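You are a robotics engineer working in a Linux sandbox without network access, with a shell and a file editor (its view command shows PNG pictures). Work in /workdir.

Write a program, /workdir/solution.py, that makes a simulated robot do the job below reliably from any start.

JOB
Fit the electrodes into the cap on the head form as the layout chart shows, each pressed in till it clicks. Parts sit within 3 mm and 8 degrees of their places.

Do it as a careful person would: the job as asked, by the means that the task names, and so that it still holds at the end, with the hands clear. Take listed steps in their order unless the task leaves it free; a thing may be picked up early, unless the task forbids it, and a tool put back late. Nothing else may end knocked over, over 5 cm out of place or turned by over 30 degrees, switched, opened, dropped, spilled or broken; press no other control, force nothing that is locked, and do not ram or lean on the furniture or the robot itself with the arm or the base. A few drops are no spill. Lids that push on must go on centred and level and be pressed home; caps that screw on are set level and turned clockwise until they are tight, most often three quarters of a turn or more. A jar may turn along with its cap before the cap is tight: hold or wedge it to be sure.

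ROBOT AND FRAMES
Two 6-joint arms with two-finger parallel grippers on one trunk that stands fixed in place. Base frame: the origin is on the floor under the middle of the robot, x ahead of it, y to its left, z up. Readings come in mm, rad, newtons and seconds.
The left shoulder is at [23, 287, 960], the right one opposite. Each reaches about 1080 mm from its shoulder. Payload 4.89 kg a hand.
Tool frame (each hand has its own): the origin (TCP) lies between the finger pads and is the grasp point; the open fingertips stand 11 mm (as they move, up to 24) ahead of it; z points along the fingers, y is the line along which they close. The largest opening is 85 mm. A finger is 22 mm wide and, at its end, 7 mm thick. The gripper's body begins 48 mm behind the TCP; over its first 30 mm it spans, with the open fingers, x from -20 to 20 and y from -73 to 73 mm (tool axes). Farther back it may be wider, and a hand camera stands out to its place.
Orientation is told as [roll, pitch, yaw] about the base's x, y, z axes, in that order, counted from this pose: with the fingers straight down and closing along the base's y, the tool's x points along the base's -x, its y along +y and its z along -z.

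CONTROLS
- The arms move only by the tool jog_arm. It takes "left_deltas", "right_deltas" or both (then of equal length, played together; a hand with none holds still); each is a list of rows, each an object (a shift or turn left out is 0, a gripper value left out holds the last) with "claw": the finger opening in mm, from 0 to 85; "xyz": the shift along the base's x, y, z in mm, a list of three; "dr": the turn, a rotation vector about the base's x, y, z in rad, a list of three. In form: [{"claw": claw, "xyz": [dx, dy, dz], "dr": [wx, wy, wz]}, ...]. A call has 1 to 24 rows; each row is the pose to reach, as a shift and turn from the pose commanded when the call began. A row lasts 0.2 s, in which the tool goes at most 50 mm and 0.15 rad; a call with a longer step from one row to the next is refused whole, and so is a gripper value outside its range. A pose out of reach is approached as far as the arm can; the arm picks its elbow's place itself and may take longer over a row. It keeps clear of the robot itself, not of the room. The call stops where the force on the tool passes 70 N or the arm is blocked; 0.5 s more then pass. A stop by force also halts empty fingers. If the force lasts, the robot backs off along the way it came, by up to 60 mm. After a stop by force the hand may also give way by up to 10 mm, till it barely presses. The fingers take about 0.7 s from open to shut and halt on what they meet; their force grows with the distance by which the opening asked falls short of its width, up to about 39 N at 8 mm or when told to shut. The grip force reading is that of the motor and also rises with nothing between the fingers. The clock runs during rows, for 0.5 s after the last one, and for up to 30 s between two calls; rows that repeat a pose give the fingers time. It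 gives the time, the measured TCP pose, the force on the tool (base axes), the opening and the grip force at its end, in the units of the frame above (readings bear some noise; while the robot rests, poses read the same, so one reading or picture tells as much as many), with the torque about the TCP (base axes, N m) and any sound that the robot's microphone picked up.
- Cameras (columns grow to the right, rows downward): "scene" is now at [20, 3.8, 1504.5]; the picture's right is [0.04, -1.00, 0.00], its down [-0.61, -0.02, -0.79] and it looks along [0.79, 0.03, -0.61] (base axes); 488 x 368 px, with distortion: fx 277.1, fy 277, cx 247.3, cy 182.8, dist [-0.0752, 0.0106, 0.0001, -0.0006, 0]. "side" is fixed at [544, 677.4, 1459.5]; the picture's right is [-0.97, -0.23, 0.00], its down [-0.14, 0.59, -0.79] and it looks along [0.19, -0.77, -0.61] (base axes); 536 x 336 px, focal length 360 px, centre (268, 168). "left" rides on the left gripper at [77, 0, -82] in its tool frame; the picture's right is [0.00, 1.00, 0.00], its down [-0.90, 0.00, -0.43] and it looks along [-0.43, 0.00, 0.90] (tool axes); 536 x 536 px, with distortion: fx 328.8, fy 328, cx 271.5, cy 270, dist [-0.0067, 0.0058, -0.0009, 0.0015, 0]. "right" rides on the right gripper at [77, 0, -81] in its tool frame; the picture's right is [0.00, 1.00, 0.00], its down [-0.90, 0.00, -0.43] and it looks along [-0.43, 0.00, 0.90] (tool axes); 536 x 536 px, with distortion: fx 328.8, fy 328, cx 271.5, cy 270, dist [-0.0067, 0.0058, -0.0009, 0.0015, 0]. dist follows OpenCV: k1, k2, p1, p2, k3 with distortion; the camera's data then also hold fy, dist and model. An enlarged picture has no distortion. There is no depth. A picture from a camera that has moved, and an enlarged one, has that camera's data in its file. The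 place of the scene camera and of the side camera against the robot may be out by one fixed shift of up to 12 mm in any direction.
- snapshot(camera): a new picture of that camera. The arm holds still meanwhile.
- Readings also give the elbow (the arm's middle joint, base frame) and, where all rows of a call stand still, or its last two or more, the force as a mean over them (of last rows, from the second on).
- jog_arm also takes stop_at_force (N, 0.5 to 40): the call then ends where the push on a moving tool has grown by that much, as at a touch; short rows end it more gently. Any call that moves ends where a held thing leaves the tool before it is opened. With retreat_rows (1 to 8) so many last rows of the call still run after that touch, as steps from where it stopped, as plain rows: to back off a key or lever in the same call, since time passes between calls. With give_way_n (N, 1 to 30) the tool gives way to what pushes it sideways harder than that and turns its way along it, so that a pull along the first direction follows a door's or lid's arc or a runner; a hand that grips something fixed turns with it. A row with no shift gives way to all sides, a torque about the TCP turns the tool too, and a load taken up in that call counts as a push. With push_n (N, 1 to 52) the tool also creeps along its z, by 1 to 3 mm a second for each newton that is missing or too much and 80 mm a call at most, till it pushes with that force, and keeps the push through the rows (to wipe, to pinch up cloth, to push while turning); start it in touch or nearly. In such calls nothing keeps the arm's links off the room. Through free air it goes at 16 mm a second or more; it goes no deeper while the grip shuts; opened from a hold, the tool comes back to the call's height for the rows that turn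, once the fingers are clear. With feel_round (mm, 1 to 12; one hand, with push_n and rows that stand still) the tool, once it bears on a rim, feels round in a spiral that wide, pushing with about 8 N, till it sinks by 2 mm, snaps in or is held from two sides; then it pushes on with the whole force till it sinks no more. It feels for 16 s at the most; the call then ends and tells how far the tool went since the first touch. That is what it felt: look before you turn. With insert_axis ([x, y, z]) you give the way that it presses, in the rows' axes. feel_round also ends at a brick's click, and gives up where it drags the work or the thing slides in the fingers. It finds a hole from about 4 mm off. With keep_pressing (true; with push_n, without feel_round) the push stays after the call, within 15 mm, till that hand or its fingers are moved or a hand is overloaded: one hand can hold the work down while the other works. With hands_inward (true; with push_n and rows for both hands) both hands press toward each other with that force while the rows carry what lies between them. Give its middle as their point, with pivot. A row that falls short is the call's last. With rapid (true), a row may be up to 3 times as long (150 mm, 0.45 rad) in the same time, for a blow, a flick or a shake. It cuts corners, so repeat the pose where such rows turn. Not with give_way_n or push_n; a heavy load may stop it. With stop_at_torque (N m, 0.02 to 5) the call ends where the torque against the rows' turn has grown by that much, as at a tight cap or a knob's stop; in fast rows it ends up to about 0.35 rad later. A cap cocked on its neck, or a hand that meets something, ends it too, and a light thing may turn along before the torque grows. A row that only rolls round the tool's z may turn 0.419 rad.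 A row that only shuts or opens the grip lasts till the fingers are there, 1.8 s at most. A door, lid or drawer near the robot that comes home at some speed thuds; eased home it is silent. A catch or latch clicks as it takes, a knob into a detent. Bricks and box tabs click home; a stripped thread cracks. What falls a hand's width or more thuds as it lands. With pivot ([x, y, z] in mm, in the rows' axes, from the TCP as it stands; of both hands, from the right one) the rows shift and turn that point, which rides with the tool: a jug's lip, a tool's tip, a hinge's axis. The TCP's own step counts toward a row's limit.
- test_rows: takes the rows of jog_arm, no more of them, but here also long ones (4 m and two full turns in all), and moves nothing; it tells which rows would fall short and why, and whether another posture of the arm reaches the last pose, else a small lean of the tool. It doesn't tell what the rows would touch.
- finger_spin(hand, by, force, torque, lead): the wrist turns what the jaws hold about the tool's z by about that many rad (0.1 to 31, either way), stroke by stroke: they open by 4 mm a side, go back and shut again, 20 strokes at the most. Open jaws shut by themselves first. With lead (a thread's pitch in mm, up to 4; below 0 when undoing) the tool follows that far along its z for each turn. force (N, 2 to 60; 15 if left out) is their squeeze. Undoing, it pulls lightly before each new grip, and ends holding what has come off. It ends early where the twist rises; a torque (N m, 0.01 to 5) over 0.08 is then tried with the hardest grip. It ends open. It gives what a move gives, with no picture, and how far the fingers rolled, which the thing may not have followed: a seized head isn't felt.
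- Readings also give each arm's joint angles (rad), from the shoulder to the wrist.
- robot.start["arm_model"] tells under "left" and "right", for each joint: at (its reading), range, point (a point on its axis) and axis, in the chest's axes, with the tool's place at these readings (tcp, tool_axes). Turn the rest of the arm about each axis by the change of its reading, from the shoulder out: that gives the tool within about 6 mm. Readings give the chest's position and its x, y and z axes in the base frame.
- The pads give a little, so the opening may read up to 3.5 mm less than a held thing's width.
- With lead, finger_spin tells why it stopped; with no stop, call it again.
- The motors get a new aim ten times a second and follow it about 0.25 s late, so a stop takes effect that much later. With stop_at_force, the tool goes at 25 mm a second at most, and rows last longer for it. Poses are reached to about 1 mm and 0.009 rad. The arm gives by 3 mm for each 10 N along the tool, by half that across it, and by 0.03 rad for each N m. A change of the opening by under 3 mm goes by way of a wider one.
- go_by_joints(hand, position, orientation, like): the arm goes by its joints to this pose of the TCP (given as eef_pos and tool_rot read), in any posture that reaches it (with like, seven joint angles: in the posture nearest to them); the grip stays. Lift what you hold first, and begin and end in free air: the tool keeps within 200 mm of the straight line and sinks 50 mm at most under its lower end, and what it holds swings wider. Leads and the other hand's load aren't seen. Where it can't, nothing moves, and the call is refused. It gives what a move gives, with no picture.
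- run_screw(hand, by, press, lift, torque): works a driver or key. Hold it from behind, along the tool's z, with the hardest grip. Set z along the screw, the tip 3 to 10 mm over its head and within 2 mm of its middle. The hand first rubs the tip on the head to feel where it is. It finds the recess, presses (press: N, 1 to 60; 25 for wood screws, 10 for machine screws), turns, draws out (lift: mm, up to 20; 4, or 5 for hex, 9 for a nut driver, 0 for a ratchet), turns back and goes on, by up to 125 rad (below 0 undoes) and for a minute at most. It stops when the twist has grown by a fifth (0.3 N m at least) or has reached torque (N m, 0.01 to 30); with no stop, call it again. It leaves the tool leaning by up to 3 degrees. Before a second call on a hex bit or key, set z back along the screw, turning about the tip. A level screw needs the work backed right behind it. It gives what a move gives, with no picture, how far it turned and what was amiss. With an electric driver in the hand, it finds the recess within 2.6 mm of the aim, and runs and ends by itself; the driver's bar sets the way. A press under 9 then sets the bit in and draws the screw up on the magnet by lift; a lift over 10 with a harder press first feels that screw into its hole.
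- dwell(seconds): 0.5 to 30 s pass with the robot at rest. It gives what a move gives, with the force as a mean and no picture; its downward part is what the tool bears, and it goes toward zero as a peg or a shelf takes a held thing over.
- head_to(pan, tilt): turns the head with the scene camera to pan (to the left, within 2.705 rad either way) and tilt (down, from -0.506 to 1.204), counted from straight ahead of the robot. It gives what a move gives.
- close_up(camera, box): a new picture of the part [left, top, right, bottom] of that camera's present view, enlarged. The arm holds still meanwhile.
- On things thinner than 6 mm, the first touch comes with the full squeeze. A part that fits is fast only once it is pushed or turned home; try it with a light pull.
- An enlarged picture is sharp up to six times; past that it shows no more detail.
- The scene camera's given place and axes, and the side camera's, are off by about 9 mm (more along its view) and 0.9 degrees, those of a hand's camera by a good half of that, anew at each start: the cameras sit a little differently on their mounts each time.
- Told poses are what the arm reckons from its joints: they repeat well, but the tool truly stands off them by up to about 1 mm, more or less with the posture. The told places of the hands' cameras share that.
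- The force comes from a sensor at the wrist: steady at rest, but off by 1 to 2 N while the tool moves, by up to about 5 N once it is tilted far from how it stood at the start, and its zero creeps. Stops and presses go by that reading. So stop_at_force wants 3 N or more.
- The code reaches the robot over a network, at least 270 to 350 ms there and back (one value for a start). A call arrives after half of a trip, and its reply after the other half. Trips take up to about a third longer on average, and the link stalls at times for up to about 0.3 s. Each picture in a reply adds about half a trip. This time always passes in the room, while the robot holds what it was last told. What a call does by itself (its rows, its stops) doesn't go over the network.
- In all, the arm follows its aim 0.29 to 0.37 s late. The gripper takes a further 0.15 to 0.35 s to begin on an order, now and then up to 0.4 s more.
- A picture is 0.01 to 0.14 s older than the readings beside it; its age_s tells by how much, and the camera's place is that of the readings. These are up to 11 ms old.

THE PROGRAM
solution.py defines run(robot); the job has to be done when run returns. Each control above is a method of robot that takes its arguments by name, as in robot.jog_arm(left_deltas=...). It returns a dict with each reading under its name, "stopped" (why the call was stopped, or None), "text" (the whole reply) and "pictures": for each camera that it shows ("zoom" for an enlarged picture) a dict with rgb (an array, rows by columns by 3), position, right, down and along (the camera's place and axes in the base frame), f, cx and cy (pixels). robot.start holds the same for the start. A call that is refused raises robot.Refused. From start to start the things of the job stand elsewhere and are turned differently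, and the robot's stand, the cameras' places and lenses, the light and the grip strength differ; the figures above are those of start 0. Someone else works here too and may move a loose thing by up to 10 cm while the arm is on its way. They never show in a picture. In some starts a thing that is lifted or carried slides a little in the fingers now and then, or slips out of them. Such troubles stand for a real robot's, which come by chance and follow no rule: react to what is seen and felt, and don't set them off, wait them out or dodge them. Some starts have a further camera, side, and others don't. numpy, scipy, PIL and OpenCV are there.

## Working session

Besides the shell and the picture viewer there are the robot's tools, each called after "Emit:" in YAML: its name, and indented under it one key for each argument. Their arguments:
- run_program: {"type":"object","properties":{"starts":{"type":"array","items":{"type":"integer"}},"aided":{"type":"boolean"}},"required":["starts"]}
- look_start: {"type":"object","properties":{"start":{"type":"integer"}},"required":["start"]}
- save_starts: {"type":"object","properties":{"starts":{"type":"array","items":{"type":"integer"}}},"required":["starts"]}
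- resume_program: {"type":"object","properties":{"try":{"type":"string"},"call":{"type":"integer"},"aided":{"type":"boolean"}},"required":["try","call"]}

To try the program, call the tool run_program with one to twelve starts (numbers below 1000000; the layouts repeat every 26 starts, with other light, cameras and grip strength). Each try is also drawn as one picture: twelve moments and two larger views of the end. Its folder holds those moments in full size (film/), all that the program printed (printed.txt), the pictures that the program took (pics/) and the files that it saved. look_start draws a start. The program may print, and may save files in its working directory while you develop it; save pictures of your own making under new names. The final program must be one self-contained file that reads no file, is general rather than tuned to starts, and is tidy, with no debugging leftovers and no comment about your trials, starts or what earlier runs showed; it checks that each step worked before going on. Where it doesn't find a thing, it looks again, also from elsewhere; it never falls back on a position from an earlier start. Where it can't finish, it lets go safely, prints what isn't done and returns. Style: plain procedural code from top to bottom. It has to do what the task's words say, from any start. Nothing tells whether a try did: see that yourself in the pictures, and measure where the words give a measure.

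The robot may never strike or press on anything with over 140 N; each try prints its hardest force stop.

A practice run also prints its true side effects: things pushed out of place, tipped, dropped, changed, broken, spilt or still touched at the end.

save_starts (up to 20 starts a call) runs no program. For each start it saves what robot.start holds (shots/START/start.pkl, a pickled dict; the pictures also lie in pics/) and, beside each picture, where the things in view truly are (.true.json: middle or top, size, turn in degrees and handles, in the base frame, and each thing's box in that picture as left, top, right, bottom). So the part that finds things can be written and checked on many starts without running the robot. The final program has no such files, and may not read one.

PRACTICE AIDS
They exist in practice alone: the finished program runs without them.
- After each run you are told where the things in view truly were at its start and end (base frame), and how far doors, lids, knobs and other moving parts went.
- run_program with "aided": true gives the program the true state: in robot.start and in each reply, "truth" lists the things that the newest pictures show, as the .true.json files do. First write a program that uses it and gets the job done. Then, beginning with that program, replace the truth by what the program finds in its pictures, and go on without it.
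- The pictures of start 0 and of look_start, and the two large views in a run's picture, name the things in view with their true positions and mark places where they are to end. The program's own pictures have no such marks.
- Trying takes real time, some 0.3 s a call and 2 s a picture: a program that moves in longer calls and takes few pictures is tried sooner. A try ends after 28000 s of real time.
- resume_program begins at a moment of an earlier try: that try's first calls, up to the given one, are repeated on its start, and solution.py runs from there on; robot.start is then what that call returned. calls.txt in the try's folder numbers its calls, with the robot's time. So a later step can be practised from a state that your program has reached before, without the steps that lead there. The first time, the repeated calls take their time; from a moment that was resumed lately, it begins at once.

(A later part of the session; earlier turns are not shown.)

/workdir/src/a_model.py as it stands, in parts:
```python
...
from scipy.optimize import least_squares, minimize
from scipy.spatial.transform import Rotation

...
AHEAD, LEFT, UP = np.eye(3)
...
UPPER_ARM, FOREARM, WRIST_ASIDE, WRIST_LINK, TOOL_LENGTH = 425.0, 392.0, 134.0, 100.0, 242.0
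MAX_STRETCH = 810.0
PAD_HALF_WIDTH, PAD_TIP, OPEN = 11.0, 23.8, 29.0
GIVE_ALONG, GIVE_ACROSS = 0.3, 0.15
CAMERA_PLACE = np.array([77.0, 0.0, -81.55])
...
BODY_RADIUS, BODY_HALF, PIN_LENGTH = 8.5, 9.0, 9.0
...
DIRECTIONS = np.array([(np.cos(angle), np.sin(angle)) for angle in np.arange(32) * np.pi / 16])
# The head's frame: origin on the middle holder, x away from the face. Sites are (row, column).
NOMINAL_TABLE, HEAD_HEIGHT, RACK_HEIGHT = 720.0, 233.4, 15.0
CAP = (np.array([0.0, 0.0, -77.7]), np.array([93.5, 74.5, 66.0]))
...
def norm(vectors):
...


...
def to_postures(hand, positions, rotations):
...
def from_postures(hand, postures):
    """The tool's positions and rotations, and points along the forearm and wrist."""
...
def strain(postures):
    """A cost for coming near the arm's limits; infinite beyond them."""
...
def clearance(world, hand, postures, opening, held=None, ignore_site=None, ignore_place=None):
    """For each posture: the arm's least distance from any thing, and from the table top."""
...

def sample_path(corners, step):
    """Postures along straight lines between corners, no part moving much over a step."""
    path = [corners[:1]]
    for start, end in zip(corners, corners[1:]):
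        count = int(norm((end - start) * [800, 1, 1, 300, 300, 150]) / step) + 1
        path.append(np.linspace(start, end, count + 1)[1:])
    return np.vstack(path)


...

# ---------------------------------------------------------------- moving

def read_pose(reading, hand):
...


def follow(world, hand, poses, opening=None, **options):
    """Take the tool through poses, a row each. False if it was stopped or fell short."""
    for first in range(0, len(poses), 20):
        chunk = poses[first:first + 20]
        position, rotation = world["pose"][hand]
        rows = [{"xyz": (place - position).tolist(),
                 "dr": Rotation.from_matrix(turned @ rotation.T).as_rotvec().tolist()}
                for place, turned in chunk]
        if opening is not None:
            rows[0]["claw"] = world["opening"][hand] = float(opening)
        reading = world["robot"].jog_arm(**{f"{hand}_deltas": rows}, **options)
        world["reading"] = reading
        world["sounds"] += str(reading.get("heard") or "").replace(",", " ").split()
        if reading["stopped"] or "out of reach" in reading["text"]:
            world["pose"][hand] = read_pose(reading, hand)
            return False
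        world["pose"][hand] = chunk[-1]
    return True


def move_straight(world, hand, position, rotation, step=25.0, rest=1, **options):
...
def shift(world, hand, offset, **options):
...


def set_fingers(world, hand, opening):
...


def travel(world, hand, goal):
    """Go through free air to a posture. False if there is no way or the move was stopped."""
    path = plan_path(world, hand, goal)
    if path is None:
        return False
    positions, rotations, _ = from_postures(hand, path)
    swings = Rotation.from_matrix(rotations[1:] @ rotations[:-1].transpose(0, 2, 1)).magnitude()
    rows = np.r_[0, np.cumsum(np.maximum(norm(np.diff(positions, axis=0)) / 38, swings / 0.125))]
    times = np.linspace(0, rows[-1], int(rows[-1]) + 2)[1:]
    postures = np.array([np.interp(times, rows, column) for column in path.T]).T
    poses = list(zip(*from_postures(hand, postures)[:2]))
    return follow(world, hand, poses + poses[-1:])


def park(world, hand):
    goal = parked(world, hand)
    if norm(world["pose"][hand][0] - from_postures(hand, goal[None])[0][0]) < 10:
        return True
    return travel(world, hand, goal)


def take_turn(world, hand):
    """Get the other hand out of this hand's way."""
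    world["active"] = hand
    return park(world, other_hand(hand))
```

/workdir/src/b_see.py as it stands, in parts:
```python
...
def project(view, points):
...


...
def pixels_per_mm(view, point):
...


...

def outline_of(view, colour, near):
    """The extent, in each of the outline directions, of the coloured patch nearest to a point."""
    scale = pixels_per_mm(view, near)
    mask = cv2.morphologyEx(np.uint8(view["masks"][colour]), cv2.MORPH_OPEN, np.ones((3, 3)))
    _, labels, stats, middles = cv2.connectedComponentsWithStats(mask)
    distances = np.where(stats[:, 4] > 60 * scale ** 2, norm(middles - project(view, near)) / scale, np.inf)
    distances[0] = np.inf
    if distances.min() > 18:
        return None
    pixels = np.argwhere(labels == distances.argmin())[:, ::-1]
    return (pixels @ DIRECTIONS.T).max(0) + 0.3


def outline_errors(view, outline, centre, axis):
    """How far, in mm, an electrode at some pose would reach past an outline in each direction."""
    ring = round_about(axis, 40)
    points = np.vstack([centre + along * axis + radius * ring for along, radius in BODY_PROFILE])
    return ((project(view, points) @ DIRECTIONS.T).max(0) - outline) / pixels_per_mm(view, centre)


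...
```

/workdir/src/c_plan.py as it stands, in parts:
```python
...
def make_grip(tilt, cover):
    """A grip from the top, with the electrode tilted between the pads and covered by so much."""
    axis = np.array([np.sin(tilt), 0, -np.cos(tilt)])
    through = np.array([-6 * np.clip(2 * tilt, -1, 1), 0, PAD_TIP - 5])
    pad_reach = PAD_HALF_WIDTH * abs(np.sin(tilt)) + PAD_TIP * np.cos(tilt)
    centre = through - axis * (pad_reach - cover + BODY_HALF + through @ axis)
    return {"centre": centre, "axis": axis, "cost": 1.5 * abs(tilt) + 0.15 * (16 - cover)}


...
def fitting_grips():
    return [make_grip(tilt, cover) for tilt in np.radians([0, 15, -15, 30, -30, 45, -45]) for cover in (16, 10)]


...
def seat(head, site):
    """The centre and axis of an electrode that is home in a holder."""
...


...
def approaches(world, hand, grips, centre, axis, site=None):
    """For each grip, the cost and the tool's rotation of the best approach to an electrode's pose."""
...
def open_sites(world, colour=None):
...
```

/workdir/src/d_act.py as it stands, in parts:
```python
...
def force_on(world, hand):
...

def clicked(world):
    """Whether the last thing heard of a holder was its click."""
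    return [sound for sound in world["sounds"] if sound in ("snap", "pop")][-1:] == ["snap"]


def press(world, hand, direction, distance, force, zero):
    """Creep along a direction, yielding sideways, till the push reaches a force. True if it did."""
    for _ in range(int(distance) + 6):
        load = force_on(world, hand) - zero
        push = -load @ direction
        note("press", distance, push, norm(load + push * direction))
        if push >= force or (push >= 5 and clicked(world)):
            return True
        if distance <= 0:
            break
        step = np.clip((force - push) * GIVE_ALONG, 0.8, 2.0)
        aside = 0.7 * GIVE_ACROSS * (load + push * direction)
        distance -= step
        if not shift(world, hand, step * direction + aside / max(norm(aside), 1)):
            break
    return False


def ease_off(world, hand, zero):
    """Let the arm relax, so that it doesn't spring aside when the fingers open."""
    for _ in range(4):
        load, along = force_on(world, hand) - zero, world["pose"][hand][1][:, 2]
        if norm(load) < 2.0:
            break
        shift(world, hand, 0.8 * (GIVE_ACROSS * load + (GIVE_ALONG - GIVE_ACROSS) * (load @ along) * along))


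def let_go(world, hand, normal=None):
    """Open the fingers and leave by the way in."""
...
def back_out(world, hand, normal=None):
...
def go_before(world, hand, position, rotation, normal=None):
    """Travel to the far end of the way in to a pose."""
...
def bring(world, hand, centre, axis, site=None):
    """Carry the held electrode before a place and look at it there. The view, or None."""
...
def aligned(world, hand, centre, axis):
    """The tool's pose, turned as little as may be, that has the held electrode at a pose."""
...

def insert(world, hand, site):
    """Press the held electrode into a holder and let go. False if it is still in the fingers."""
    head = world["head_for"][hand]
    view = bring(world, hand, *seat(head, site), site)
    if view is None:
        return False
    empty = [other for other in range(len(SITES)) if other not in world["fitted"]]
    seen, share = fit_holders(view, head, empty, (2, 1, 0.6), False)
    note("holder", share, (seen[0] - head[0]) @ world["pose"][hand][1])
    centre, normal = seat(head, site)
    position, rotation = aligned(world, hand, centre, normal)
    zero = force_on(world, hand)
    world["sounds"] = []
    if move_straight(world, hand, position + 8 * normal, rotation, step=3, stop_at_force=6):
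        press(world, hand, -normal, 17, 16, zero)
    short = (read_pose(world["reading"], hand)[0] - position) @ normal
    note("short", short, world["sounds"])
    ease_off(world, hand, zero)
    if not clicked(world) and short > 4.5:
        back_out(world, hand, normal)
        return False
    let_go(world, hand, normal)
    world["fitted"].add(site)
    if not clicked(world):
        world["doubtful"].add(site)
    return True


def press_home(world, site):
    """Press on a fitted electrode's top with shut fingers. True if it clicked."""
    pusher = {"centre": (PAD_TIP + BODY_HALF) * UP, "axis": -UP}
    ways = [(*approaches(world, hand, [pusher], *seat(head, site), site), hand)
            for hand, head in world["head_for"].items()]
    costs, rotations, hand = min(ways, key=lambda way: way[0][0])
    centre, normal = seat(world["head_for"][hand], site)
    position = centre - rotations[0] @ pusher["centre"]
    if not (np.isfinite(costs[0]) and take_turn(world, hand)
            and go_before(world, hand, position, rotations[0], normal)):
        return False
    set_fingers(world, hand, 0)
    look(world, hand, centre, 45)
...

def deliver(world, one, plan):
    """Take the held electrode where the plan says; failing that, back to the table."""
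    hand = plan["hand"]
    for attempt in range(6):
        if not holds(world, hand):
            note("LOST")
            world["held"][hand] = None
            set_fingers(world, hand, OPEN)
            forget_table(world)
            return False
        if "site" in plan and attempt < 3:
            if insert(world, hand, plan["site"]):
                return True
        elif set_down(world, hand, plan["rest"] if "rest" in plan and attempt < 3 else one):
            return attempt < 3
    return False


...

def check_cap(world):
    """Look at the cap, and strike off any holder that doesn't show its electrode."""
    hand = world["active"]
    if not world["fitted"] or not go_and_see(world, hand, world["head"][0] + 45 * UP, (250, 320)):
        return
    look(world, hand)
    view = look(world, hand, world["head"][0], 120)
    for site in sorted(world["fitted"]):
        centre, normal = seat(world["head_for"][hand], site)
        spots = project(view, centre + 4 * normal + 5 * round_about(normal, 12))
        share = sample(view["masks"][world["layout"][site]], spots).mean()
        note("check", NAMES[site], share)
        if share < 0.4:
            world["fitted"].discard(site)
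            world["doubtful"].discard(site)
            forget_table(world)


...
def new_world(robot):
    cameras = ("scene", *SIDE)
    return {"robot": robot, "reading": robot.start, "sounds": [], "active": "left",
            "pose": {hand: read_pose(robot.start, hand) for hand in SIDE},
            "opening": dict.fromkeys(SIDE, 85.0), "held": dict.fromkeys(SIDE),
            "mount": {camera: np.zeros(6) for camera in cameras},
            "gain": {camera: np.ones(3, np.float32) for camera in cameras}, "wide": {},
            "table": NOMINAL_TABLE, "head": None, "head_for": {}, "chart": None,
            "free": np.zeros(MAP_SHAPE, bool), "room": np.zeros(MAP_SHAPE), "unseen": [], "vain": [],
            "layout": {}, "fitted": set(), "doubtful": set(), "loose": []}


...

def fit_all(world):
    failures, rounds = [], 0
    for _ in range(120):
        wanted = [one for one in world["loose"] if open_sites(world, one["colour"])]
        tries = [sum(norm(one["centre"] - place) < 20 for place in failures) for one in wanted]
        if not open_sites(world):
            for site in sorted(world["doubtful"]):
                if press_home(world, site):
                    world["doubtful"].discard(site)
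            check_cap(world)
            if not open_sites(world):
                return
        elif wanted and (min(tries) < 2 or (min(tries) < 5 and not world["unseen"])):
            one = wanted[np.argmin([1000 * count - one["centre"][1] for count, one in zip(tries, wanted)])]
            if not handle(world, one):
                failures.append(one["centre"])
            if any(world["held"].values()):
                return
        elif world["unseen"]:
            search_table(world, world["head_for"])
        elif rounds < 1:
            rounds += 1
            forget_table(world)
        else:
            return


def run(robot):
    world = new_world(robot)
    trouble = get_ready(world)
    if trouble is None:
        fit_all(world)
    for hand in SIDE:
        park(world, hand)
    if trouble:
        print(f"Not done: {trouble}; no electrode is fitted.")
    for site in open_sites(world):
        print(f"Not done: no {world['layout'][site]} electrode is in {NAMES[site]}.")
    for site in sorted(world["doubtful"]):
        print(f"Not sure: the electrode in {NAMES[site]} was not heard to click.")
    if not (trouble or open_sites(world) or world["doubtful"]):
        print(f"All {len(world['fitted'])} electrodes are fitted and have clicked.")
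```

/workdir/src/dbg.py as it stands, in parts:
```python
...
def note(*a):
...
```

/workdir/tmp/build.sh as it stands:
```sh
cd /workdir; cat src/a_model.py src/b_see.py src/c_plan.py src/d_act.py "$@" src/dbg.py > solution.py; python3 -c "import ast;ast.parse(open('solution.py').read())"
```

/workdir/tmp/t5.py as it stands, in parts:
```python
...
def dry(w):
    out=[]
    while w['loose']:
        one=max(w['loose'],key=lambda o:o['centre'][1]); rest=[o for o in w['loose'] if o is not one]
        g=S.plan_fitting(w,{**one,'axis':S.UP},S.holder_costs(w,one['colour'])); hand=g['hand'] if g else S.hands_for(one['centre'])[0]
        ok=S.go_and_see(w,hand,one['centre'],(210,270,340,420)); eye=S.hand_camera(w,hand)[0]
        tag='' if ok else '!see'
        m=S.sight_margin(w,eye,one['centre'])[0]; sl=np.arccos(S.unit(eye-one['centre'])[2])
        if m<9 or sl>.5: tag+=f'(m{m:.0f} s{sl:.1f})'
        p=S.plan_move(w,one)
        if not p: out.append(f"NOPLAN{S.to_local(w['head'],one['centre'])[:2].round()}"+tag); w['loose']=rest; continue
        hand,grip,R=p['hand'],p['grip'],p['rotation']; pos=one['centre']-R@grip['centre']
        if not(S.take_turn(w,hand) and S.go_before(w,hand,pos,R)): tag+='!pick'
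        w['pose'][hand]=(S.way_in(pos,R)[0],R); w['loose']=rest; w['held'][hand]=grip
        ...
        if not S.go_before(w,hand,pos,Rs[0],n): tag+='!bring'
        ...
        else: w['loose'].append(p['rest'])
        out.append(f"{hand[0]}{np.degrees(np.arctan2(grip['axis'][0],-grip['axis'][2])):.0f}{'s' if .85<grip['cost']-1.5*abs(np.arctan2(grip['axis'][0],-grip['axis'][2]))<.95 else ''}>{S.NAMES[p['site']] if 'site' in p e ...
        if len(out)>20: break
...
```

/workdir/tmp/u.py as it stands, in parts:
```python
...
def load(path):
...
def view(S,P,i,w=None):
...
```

```bash
cd /workdir && rm -f src/c_test1.py && python3 - <<'E'
import re
def sub(path, old, new):
    s=open(path).read(); assert s.count(old)==1,(path,old[:60],s.count(old)); open(path,'w').write(s.replace(old,new))
def block(path, start, end, new):
    s=open(path).read(); i=s.index(start); j=s.index(end,i); open(path,'w').write(s[:i]+new+s[j:])
A='src/a_model.py'
sub(A,'720.0, 233.4, 15.0','720.0, 231.9, 15.0')
sub(A,'from scipy.spatial.transform','from scipy.sparse.csgraph import dijkstra\nfrom scipy.spatial.transform')
sub(A,'MAX_STRETCH = 810.0\n','MAX_STRETCH = 810.0\nPOSTURE_SCALE = np.array([800.0, 1.0, 1.0, 300.0, 300.0, 150.0])\n')
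block(A,'def sample_path(','# ---------------------------------------------------------------- moving','''def sample_line(start, end):
    """Postures along a straight line, no part of the arm moving much over 12 mm a step."""
    return np.linspace(start, end, int(norm((end - start) * POSTURE_SCALE) / 12) + 2)


def strew_corners(hand, ends, count):
    """Postures that a path may pass through: behind, above and all round its ends and middle."""
    positions, rotations, _ = from_postures(hand, ends)
    corners = [to_postures(hand, positions - back * rotations[:, :, 2], rotations) for back in (30, 80)]
    anchors = np.vstack([ends, ends.mean(0)])
    corners += [anchors + [0, -draw, lift, 0, 0, 0] for lift in (50, 120, 220) for draw in (0, 70, 160)]
    random = np.random.default_rng(count)
    steps = random.normal(size=(count, 6)) + [0, -0.5, 1, 0, 0, 0]
    corners.append(anchors[np.arange(count) % 3] + steps * random.uniform(10, 110, (count, 1)) / POSTURE_SCALE)
    corners = np.vstack(corners)
    return corners[np.isfinite(strain(corners))]


def plan_path(world, hand, goal):
    """A short, clear path to a posture, and the clearance along it; None if there is none."""
    ends = np.array([to_postures(hand, *world["pose"][hand])[0], goal])

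    def gaps(postures):
        return np.minimum(*clearance(world, hand, postures, world["opening"][hand], world["held"][hand]))

    def clear(postures):
        needed = at_ends - 2 + norm((postures[:, None] - ends) * POSTURE_SCALE) / 16
        return gaps(postures) > np.minimum(needed.min(1), 20)

    at_ends = gaps(ends)
    for count in (0, 120, 400):
        corners = strew_corners(hand, ends, count)
        corners = np.vstack([ends, corners[clear(corners)]])
        lengths = norm((corners[:, None] - corners) * POSTURE_SCALE)
        lengths = 40 + lengths + count * (lengths / 100) ** 2
        for _ in range(200):
            toward_goal = dijkstra(lengths, indices=1, return_predecessors=True)[1]
            if toward_goal[0] < 0:
                break
            path, here = [], 0
            while here != 1:
                onward = toward_goal[here]
                path.append(sample_line(corners[here], corners[onward]))
                if not clear(path[-1]).all():
                    lengths[here, onward] = lengths[onward, here] = np.inf
                    break
                here = onward
            else:
                return np.vstack(path), gaps(np.vstack(path))
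    return None


''')
block(A,'def travel(','def park(','''def travel(world, hand, goal):
    """Go to a posture, slowly where room is scant. False if there is no way or it was stopped."""
    planned = plan_path(world, hand, goal)
    if planned is None:
        return False
    path, gaps = planned
    positions, rotations, _ = from_postures(hand, path)
    swings = Rotation.from_matrix(rotations[1:] @ rotations[:-1].transpose(0, 2, 1)).magnitude()
    rows = np.maximum(norm(np.diff(positions, axis=0)) / 38, swings / 0.125) / np.clip(gaps[1:] / 30, 0.25, 1)
    rows = np.r_[0, np.cumsum(rows)]
    times = np.linspace(0, rows[-1], int(rows[-1]) + 2)[1:]
    postures = np.array([np.interp(times, rows, column) for column in path.T]).T
    poses = list(zip(*from_postures(hand, postures)[:2]))
    return follow(world, hand, poses + poses[-1:])


''')
sub(A,'''    """Get the other hand out of this hand's way."""
    world["active"] = hand
''','''    """Go by this hand's own measure of the room, and get the other hand out of its way."""
    world["active"] = hand
    if hand in world["head_for"]:
        world["head"] = world["head_for"][hand]
        world["table"] = world["head"][0][2] - HEAD_HEIGHT
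''')
B='src/b_see.py'
block(B,'def outline_of(','def outline_errors(','''def patch_of(view, colour, near):
    """The pixels of the coloured patch nearest to a point, with its shaded edges; or None."""
    scale = pixels_per_mm(view, near)
    mask = cv2.morphologyEx(np.uint8(view["masks"][colour]), cv2.MORPH_OPEN, np.ones((3, 3)))
    _, labels, stats, middles = cv2.connectedComponentsWithStats(mask)
    distances = np.where(stats[:, 4] > 60 * scale ** 2, norm(middles - project(view, near)) / scale, np.inf)
    distances[0] = np.inf
    if distances.min() > 18:
        return None
    core = labels == distances.argmin()
    away = distance_transform_edt(~core) / scale
    image = cv2.GaussianBlur(view["image"], (0, 0), 1.0)
    tint = image / (image.sum(2, keepdims=True) + 0.02)
    own, ground = np.median(tint[core], 0), np.median(tint[(away > 4) & (away < 6)], 0)
    alike = (tint - ground) @ (own - ground) > 0.3 * norm(own - ground) ** 2
    mask = cv2.morphologyEx(np.uint8(alike & (away < 4) | core), cv2.MORPH_OPEN, np.ones((5, 5)))
    labels = cv2.connectedComponents(mask)[1]
    return labels == np.bincount(labels[core]).argmax()


def outline_of(view, colour, near):
    """How far the coloured patch nearest to a point extends in each direction; or None."""
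    patch = patch_of(view, colour, near)
    return None if patch is None else (np.argwhere(patch)[:, ::-1] @ DIRECTIONS.T).max(0) + 0.3


''')
C='src/c_plan.py'
sub(C,'0.15 * (16 - cover)','0.2 * (14 - cover)')
sub(C,'for cover in (16, 10)','for cover in (14, 10)')
E
sed -i "s/'s' if .85<grip\['cost'\]-1.5\*abs(np.arctan2(grip\['axis'\]\[0\],-grip\['axis'\]\[2\]))<.95/'s' if .75<grip['cost']-1.5*abs(np.arctan2(grip['axis'][0],-grip['axis'][2]))<.85/" tmp/t5.py
sh tmp/build.sh && (python3 tmp/t5.py 1 4 12 13 15 > tmp/o1 2>&1 & python3 tmp/t5.py 16 25 10 17 0 > tmp/o2 2>&1; wait; cat tmp/o1 tmp/o2)
```

```text
1 l0>C2 l-30>C1 l-30s>FC3 l0>FC4 l15>Fz l-30>CP4 l-15>FCz l-45>C3 l-15>Cz l-30>C4 r-15>CP3 | 150s cpu10
4 l0>C2 l0>C1 l0>FC4 l0>FC3 l-30>CP3 l-15>C4 l0>Fz l-45>Cz l0>FCz l-30>CP4 l-30>C3 | 127s cpu12
12 l60>T1 l-15>FCz l0>Cz l0>C1 l0>FC3 l0>FC4 r0>CP3 r-15>C2 l-15>C4 r-15>C3 l-30s>CP4 r-15s>Fz | 172s cpu11
13 l0>C2 l0>C1 l-90>T0 l0>FCz l0>FC3 l-30>CP4 r60>T1 r-15>CP3 r15>Cz r0>C3 l-15>FC4 NOPLAN[  73. -144.] l15s>C4 | 162s cpu14
15 l-15>FC4 l-45>C2 l0>Fz l-30>Cz r0>C1 l-45>C4 NOPLAN[  4. 103.] r0>CP3 r-30>FCz r-30>FC3 r-15>C3 | 167s cpu9
16 l-30>C1 l-30>FC3 r-15>CP3 l0>C2 l0>FC4 r-15>C3 r0>Fz r-30>C4 r-15>Cz r0>T1 l-15>CP4 | 167s cpu10
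25 l0>C2 l-15s>CP4 l-15>FC4 l-15>C4 r0>C1 r-15>Cz r-30>CP3 r0>FCz r0>FC3 r0>C3 r0>Fz | 140s cpu9
10 l-15>Cz l-15>FC4 l0>FC3 l-15>C1 l-30>C3 l-15>FCz l45>CP3 l-30>C2 NOPLAN[ -33. -103.] l-30>C4 l-45s>CP4 | 144s cpu10
17 l-15>C1 l-30s>FC3 l0>C2 l-15>CP4 l-15>FC4 l15>Fz l0>FCz NOPLAN[  84. -122.] NOPLAN[ 132. -197.] l-30>Cz l15>C4 | 108s cpu8
0 l60>T1 l-30>C1 l-30>FC3 r-15>CP3 l0>C2 l-15>CP4 r-15>C3 r-30>FC4 r0>Fz r-15s>FCz r-15>Cz l0>C4 | 179s cpu11
```

```bash
cd /workdir && python3 - <<'E'
import json,glob
f=sorted(glob.glob('shots/0/pics/*left*.true.json'))[0]
t=json.load(open(f))
t=t if isinstance(t,list) else t
print(json.dumps(t)[:2500])
E
cat runs/008_start1/notes.txt | grep -n "PLAN\|LOST\|search\|before\|rest" | cut -c1-200 | head -70
```

```text
{"time_s": 0.0, "things": [{"name": "cap electrode", "centre": [695.0, -34.0, 734.0], "size": [17.0, 17.0, 27.0], "yaw": -45.0, "tilt": 0, "foot_top_z": [720.0, 747.0], "box": [150, 265, 164, 279]}, {"name": "cap electrode", "centre": [900.0, -172.0, 734.0], "size": [17.0, 17.0, 27.0], "yaw": 95.0, "tilt": 0, "foot_top_z": [720.0, 747.0]}, {"name": "cap electrode", "centre": [651.0, -29.0, 734.0], "size": [17.0, 17.0, 27.0], "yaw": -134.0, "tilt": 0, "foot_top_z": [720.0, 747.0], "box": [150, 239, 164, 254]}, {"name": "cap electrode", "centre": [745.0, -164.0, 734.0], "size": [17.0, 17.0, 27.0], "yaw": 142.0, "tilt": 0, "foot_top_z": [720.0, 747.0], "box": [77, 291, 92, 305]}, {"name": "cap electrode", "centre": [626.0, -155.0, 734.0], "size": [17.0, 17.0, 27.0], "yaw": -22.0, "tilt": 0, "foot_top_z": [720.0, 747.0], "box": [63, 223, 81, 237]}, {"name": "cap electrode", "centre": [727.0, 108.0, 734.0], "size": [17.0, 17.0, 27.0], "yaw": -174.0, "tilt": 0, "foot_top_z": [720.0, 747.0], "box": [241, 283, 253, 297]}, {"name":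 "cap electrode", "centre": [624.0, -233.0, 734.0], "size": [17.0, 17.0, 27.0], "yaw": -8.0, "tilt": 0, "foot_top_z": [720.0, 747.0], "box": [10, 221, 30, 235]}, {"name": "cap electrode", "centre": [911.0, 122.0, 734.0], "size": [17.0, 17.0, 27.0], "yaw": 47.0, "tilt": 0, "foot_top_z": [720.0, 747.0], "box": [252, 367, 262, 382]}, {"name": "cap electrode", "centre": [682.0, 238.0, 728.0], "size": [17.0, 17.0, 27.0], "yaw": 36.0, "tilt": 90, "foot_top_z": [718.0, 738.0], "box": [319, 255, 337, 270]}, {"name": "cap electrode", "centre": [888.0, 229.0, 734.0], "size": [17.0, 17.0, 27.0], "yaw": -70.0, "tilt": 0, "foot_top_z": [720.0, 747.0], "box": [310, 359, 320, 373]}, {"name": "cap electrode", "centre": [721.0, 57.0, 734.0], "size": [17.0, 17.0, 27.0], "yaw": 142.0, "tilt": 0, "foot_top_z": [720.0, 747.0], "box": [210, 280, 222, 294]}]}
18:50 rest blue [0.12,0.26,0.85,0.85,0.84,1.19,0.89,1.42,1.43,1.41] [845.07,134.41,736.69] [0.,0.,1.]
19:50 PLAN left blue 0. 0. 0.35 C2
20:52 before [ 0.1 ,-0.26, 0.35, 2.46] [-0.65, 0.47, 0.16]
21:60 rest orange [0.12,0.5 ,0.82,0.8 ,0.82,1.05,0.67,1.41,1.41,1.41] [846.21,215.24,736.69] [0.,0.,1.]
22:60 PLAN left orange 0. 0. 0.18 Fz
23:62 before [ 0.31,-0.53,-0.29, 0.41] [-0.24, 0.16, 0.33]
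40:89 rest green [0.05,0.43,0.82,0.81,0.82,1.11,0.74,1.41,1.41,1.41] [732.5 ,275.61,736.69] [0.,0.,1.]
41:89 PLAN left green -15. 0.39 0.58 Cz
42:91 before [ 0.39,-1.  ,-0.11, 0.94] [-0.09, 0.35, 0.53]
56:114 rest blue [0.79,0.85,0.5 ,0.5 ,0.43,1.18,1.22,1.26,1.26,1.29] [870.2 , 72.64,727.19] [ 0.38,-0.93, 0.  ]
58:117 rest red [0.03,0.37,0.83,0.82,0.82,1.14,0.79,1.43,1.41,1.41] [703.51, 52.  ,736.69] [0.,0.,1.]
59:117 PLAN left red -30. 0.79 1.5 C1
60:120 before [-0.03,-1.12, 0.53, 1.75] [ 0.42,-0.36,-0.5 ]
75:144 rest blue [0.12,0.25,0.85,0.85,0.84,1.19,0.9 ,1.42,1.43,1.42] [587.51, 76.18,736.69] [0.,0.,1.]
76:144 PLAN left blue 0. 0. 0.4 C2
77:146 before [ 0.28,-0.19, 0.4 , 3.43] [-0.39, 0.06,-0.5 ]
91:169 rest red [0.43,0.38,0.84,0.82,0.85,1.21,1.07,1.41,1.4 ,1.42] [845.57, 43.81,727.69] [ 0., 0.,-1.]
92:172 rest blue [0.13,0.15,0.88,0.87,0.88,1.13,0.85,1.44,1.42,1.43] [784.24, 38.9 ,736.69] [0.,0.,1.]
93:172 PLAN left blue -15. 0.39 0.88 CP4
94:175 before [-0.05,-0.99, 0.82, 1.65] [ 0.46,-0.08,-0.13]
108:197 rest yellow [0.24,0.62,0.81,0.81,0.81,0.93,0.55,1.41,1.4 ,1.4 ] [882.17, 14.2 ,736.69] [0.,0.,1.]
109:197 PLAN left yellow -15. 0.39 1.03 FCz
110:200 rest blue [0.62,0.77,0.57,0.57,0.41,1.02,1.05,1.35,1.26,1.32] [869.91, 72.98,727.19] [ 0.38,-0.92, 0.  ]
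112:203 rest red [0.56,0.47,0.89,0.84,0.84,1.34,1.23,1.44,1.38,1.41] [846.47, 47.43,727.69] [ 0., 0.,-1.]
113:206 rest yellow [0.22,0.62,0.67,0.73,0.78,0.98,0.59,1.34,1.33,1.35] [881.78, 14.04,736.69] [0.,0.,1.]
114:206 PLAN left yellow -15. 0.39 1.05 FCz
115:209 search [  -7.,-122.] 255 brrry
116:212 rest red [0.06,0.24,0.87,0.86,0.86,1.06,0.77,1.43,1.41,1.41] [ 659.68,-114.95, 736.69] [0.,0.,1.]
117:212 PLAN right red -30. 0.79 1.31 CP3
118:215 before [ 0.02,-0.9 , 0.42, 1.45] [ 0.06, 0.19,-0.07]
134:242 rest blue [0.11,0.18,0.88,0.88,0.87,1.11,0.83,1.43,1.42,1.42] [632.41,-63.64,736.69] [0.,0.,1.]
135:242 PLAN right blue -15. 0.39 1.04 FC4
136:244 before [ 0.09,-0.21, 0.62, 0.8 ] [-0.25,-0.46,-0.04]
150:266 rest red [0.03,0.39,0.83,0.82,0.82,1.13,0.78,1.4 ,1.41,1.41] [ 758.66,-209.1 , 736.69] [0.,0.,1.]
151:266 PLAN right red -15. 0.39 1.31 FC3
152:268 before [ 0.37,-0.71, 0.  , 0.99] [-0.16, 0.5 ,-0.7 ]
166:289 search [ 171.88,-226.56] 200 bry
167:291 search [ 335.71,-157.14] 189 bry
168:293 search [  62.5,-387.5] 164 bry
169:295 search [-290.62,-271.88] 126 bry
170:297 search [-381.94,  69.44] 94 bry
171:300 search [-226.39, 325.  ] 67 bry
172:302 search [150. ,437.5] 56 bry
173:304 search [-475.  , 235.42] 42 bry
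174:307 search [-417.5,-377.5] 33 bry
175:310 search [-350.  , 434.09] 18 bry
176:314 search [ 345.83,-441.67] 11 bry
177:316 search [ -54.17,-575.  ] 5 bry
178:319 search [-50.  ,608.33] 2 bry
179:322 search [-550.,-300.] 1 bry
180:324 search [-650.,  -0.] 0 bry
181:328 rest blue [0.73,0.82,0.53,0.53,0.48,1.03,1.17,1.26,1.28,1.35] [869.38, 72.5 ,727.19] [ 0.4 ,-0.91, 0.  ]
183:331 rest red [0.54,0.35,0.7 ,0.8 ,0.7 ,1.3 ,1.21,1.37,1.37,1.31] [848.61, 43.66,727.69] [ 0., 0.,-1.]
184:334 rest yellow [0.22,0.62,0.69,0.71,0.78,0.98,0.58,1.33,1.33,1.35] [881.86, 14.1 ,736.69] [0.,0.,1.]
185:334 PLAN left yellow -15. 0.39 1.05 FCz
186:337 rest blue [0.51,0.55,0.57,0.57,0.7 ,1.19,1.  ,1.32,1.3 ,1.37] [868.42, 75.31,736.69] [0.,0.,1.]
187:340 rest red [0.32,0.35,0.68,0.72,0.38,1.32,1.15,1.31,1.29,1.29] [844.84, 44.83,736.69] [0.,0.,1.]
188:340 PLAN left red -45. 2.08 3.48 C3
189:343 before [ 0.94,-0.5 ,-0.45, 1.3 ] [ 0.05,-0.31, 0.12]
204:369 rest yellow [0.23,0.62,0.69,0.74,0.78,0.97,0.58,1.35,1.34,1.35] [881.8 , 14.08,736.69] [0.,0.,1.]
205:369 PLAN left yellow -15. 0.39 1.05 FCz
206:372 rest blue [0.74,0.64,0.58,0.8 ,0.69,1.29,1.32,1.3 ,1.34,1.34] [869.35, 71.21,727.19] [-0.92,-0.4 , 0.  ]
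208:375 rest yellow [0.21,0.61,0.71,0.71,0.78,0.99,0.59,1.34,1.33,1.36] [881.83, 13.86,736.69] [0.,0.,1.]
209:375 PLAN left yellow -15. 0.39 1.06 FCz
210:378 search [   0.  ,-116.07] 337 by
211:380 search [-123.81,  20.24] 278 by
212:382 search [103.57, 25.  ] 263 by
213:384 search [-100., -50.] 244 by
214:388 search [ 50.,100.] 220 by
215:392 search [  75.  ,-336.11] 197 by
```

```bash
cd /workdir && python3 - <<'E'
def sub(path, old, new):
    s=open(path).read(); assert s.count(old)==1,(path,old[:60],s.count(old)); open(path,'w').write(s.replace(old,new))
def block(path, start, end, new):
    s=open(path).read(); i=s.index(start); j=s.index(end,i); open(path,'w').write(s[:i]+new+s[j:])
A='src/a_model.py'; D='src/d_act.py'
sub(A,'''        world["sounds"] += str(reading.get("heard") or "").replace(",", " ").split()
''','''        heard = str(reading.get("heard"))
        world["clicks"] += heard.count("snap") - heard.count("pop")
''')
block(D,'def clicked(','def ease_off(','''def press(world, hand, direction, distance, force, zero):
    """Creep along a direction, yielding sideways, till a holder clicks or the push reaches a force."""
    clicks = world["clicks"]
    while distance > 0:
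        load = force_on(world, hand) - zero
        push = -load @ direction
        note("press", distance, push, norm(load + push * direction))
        if push >= (min(force, 5) if world["clicks"] > clicks else force):
            break
        step = np.clip((force - push) * GIVE_ALONG, 0.8, 2.0)
        aside = 0.7 * GIVE_ACROSS * (load + push * direction)
        distance -= step
        if not shift(world, hand, step * direction + aside / max(norm(aside), 1)):
            break


''')
block(D,'def insert(','def deliver(','''def insert(world, hand, site):
    """Press the held electrode into a holder and let go. False if it is still in the fingers."""
    centre, normal = seat(world["head"], site)
    view = bring(world, hand, centre, normal, site)
    if view is None:
        return False
    position, rotation = aligned(world, hand, centre, normal)
    zero, clicks = force_on(world, hand), world["clicks"]
    if move_straight(world, hand, position + 9 * normal, rotation, step=3, stop_at_force=6):
        press(world, hand, -normal, 17, 16, zero)
    short = (read_pose(world["reading"], hand)[0] - position) @ normal
    note("short", short, world["clicks"] - clicks)
    ease_off(world, hand, zero + 4 * normal)
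    if world["clicks"] <= clicks and short > 4.5:
        back_out(world, hand, normal)
        return False
    let_go(world, hand, normal)
    world["fitted"].add(site)
    if world["clicks"] <= clicks:
        world["doubtful"].add(site)
    return True


def press_home(world, site):
    """Press on a fitted electrode's top with shut fingers. True if it clicked."""
    pusher = {"centre": (PAD_TIP + BODY_HALF) * UP, "axis": -UP}
    ways = [(*approaches(world, hand, [pusher], *seat(head, site), site), hand)
            for hand, head in world["head_for"].items()]
    costs, rotations, hand = min(ways, key=lambda way: way[0][0])
    centre, normal = seat(world["head_for"][hand], site)
    position = centre - rotations[0] @ pusher["centre"]
    if not (np.isfinite(costs[0]) and take_turn(world, hand)
            and go_before(world, hand, position, rotations[0], normal)):
        return False
    set_fingers(world, hand, 0)
    zero, clicks = force_on(world, hand), world["clicks"]
    move_straight(world, hand, position + 6 * normal, rotations[0], step=3, stop_at_force=5)
    press(world, hand, -normal, 14, 16, zero)
    back_out(world, hand, normal)
    set_fingers(world, hand, OPEN)
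    return world["clicks"] > clicks


def settle_clicks(world):
    """Press on the fitted electrodes, the doubtful ones first, till each has been heard to click."""
    for site in sorted(world["fitted"], key=lambda site: site not in world["doubtful"]):
        if world["clicks"] < len(world["fitted"]) and press_home(world, site):
            world["doubtful"].discard(site)


''')
sub(D,'"sounds": []','"clicks": 0')
sub(D,'''            for site in sorted(world["doubtful"]):
                if press_home(world, site):
                    world["doubtful"].discard(site)
            check_cap(world)
''','''            check_cap(world)
''')
sub(D,'''        fit_all(world)
''','''        fit_all(world)
        settle_clicks(world)
''')
block(D,'    for site in sorted(world["doubtful"]):\n        print','        print(f"All','''    silent = len(world["fitted"]) - world["clicks"]
    if silent > 0:
        print(f"Not sure: {silent} of the fitted electrodes were not heard to click.")
    elif not (trouble or open_sites(world)):
''')
E
sh tmp/build.sh; tail -60 src/d_act.py | head -70
```

```text
    """Find the head form, calibrate the hands and read the chart. Tells what is amiss, if anything."""
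    for hand in SIDE:
        park(world, hand)
        set_fingers(world, hand, OPEN)
    if not find_head(world):
        return "the head form was not found"
    if not place_chart(world):
        return "the layout chart was not found"
    for hand in ("right", "left") * 2:
        if hand not in world["head_for"]:
            calibrate(world, hand)
    if not world["head_for"]:
        return "no hand could measure the cap's holders"
    forget_table(world)
    if not read_chart(world, world["head_for"]):
        return "the layout chart could not be read"
    return None


def fit_all(world):
    failures, rounds = [], 0
    for _ in range(120):
        wanted = [one for one in world["loose"] if open_sites(world, one["colour"])]
        tries = [sum(norm(one["centre"] - place) < 20 for place in failures) for one in wanted]
        if not open_sites(world):
            check_cap(world)
            if not open_sites(world):
                return
        elif wanted and (min(tries) < 2 or (min(tries) < 5 and not world["unseen"])):
            one = wanted[np.argmin([1000 * count - one["centre"][1] for count, one in zip(tries, wanted)])]
            if not handle(world, one):
                failures.append(one["centre"])
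            if any(world["held"].values()):
                return
        elif world["unseen"]:
            search_table(world, world["head_for"])
        elif rounds < 1:
            rounds += 1
            forget_table(world)
        else:
            return


def run(robot):
    world = new_world(robot)
    trouble = get_ready(world)
    if trouble is None:
        fit_all(world)
        settle_clicks(world)
    for hand in SIDE:
        park(world, hand)
    if trouble:
        print(f"Not done: {trouble}; no electrode is fitted.")
    for site in open_sites(world):
        print(f"Not done: no {world['layout'][site]} electrode is in {NAMES[site]}.")
    silent = len(world["fitted"]) - world["clicks"]
    if silent > 0:
        print(f"Not sure: {silent} of the fitted electrodes were not heard to click.")
    elif not (trouble or open_sites(world)):
        print(f"All {len(world['fitted'])} electrodes are fitted and have clicked.")
```

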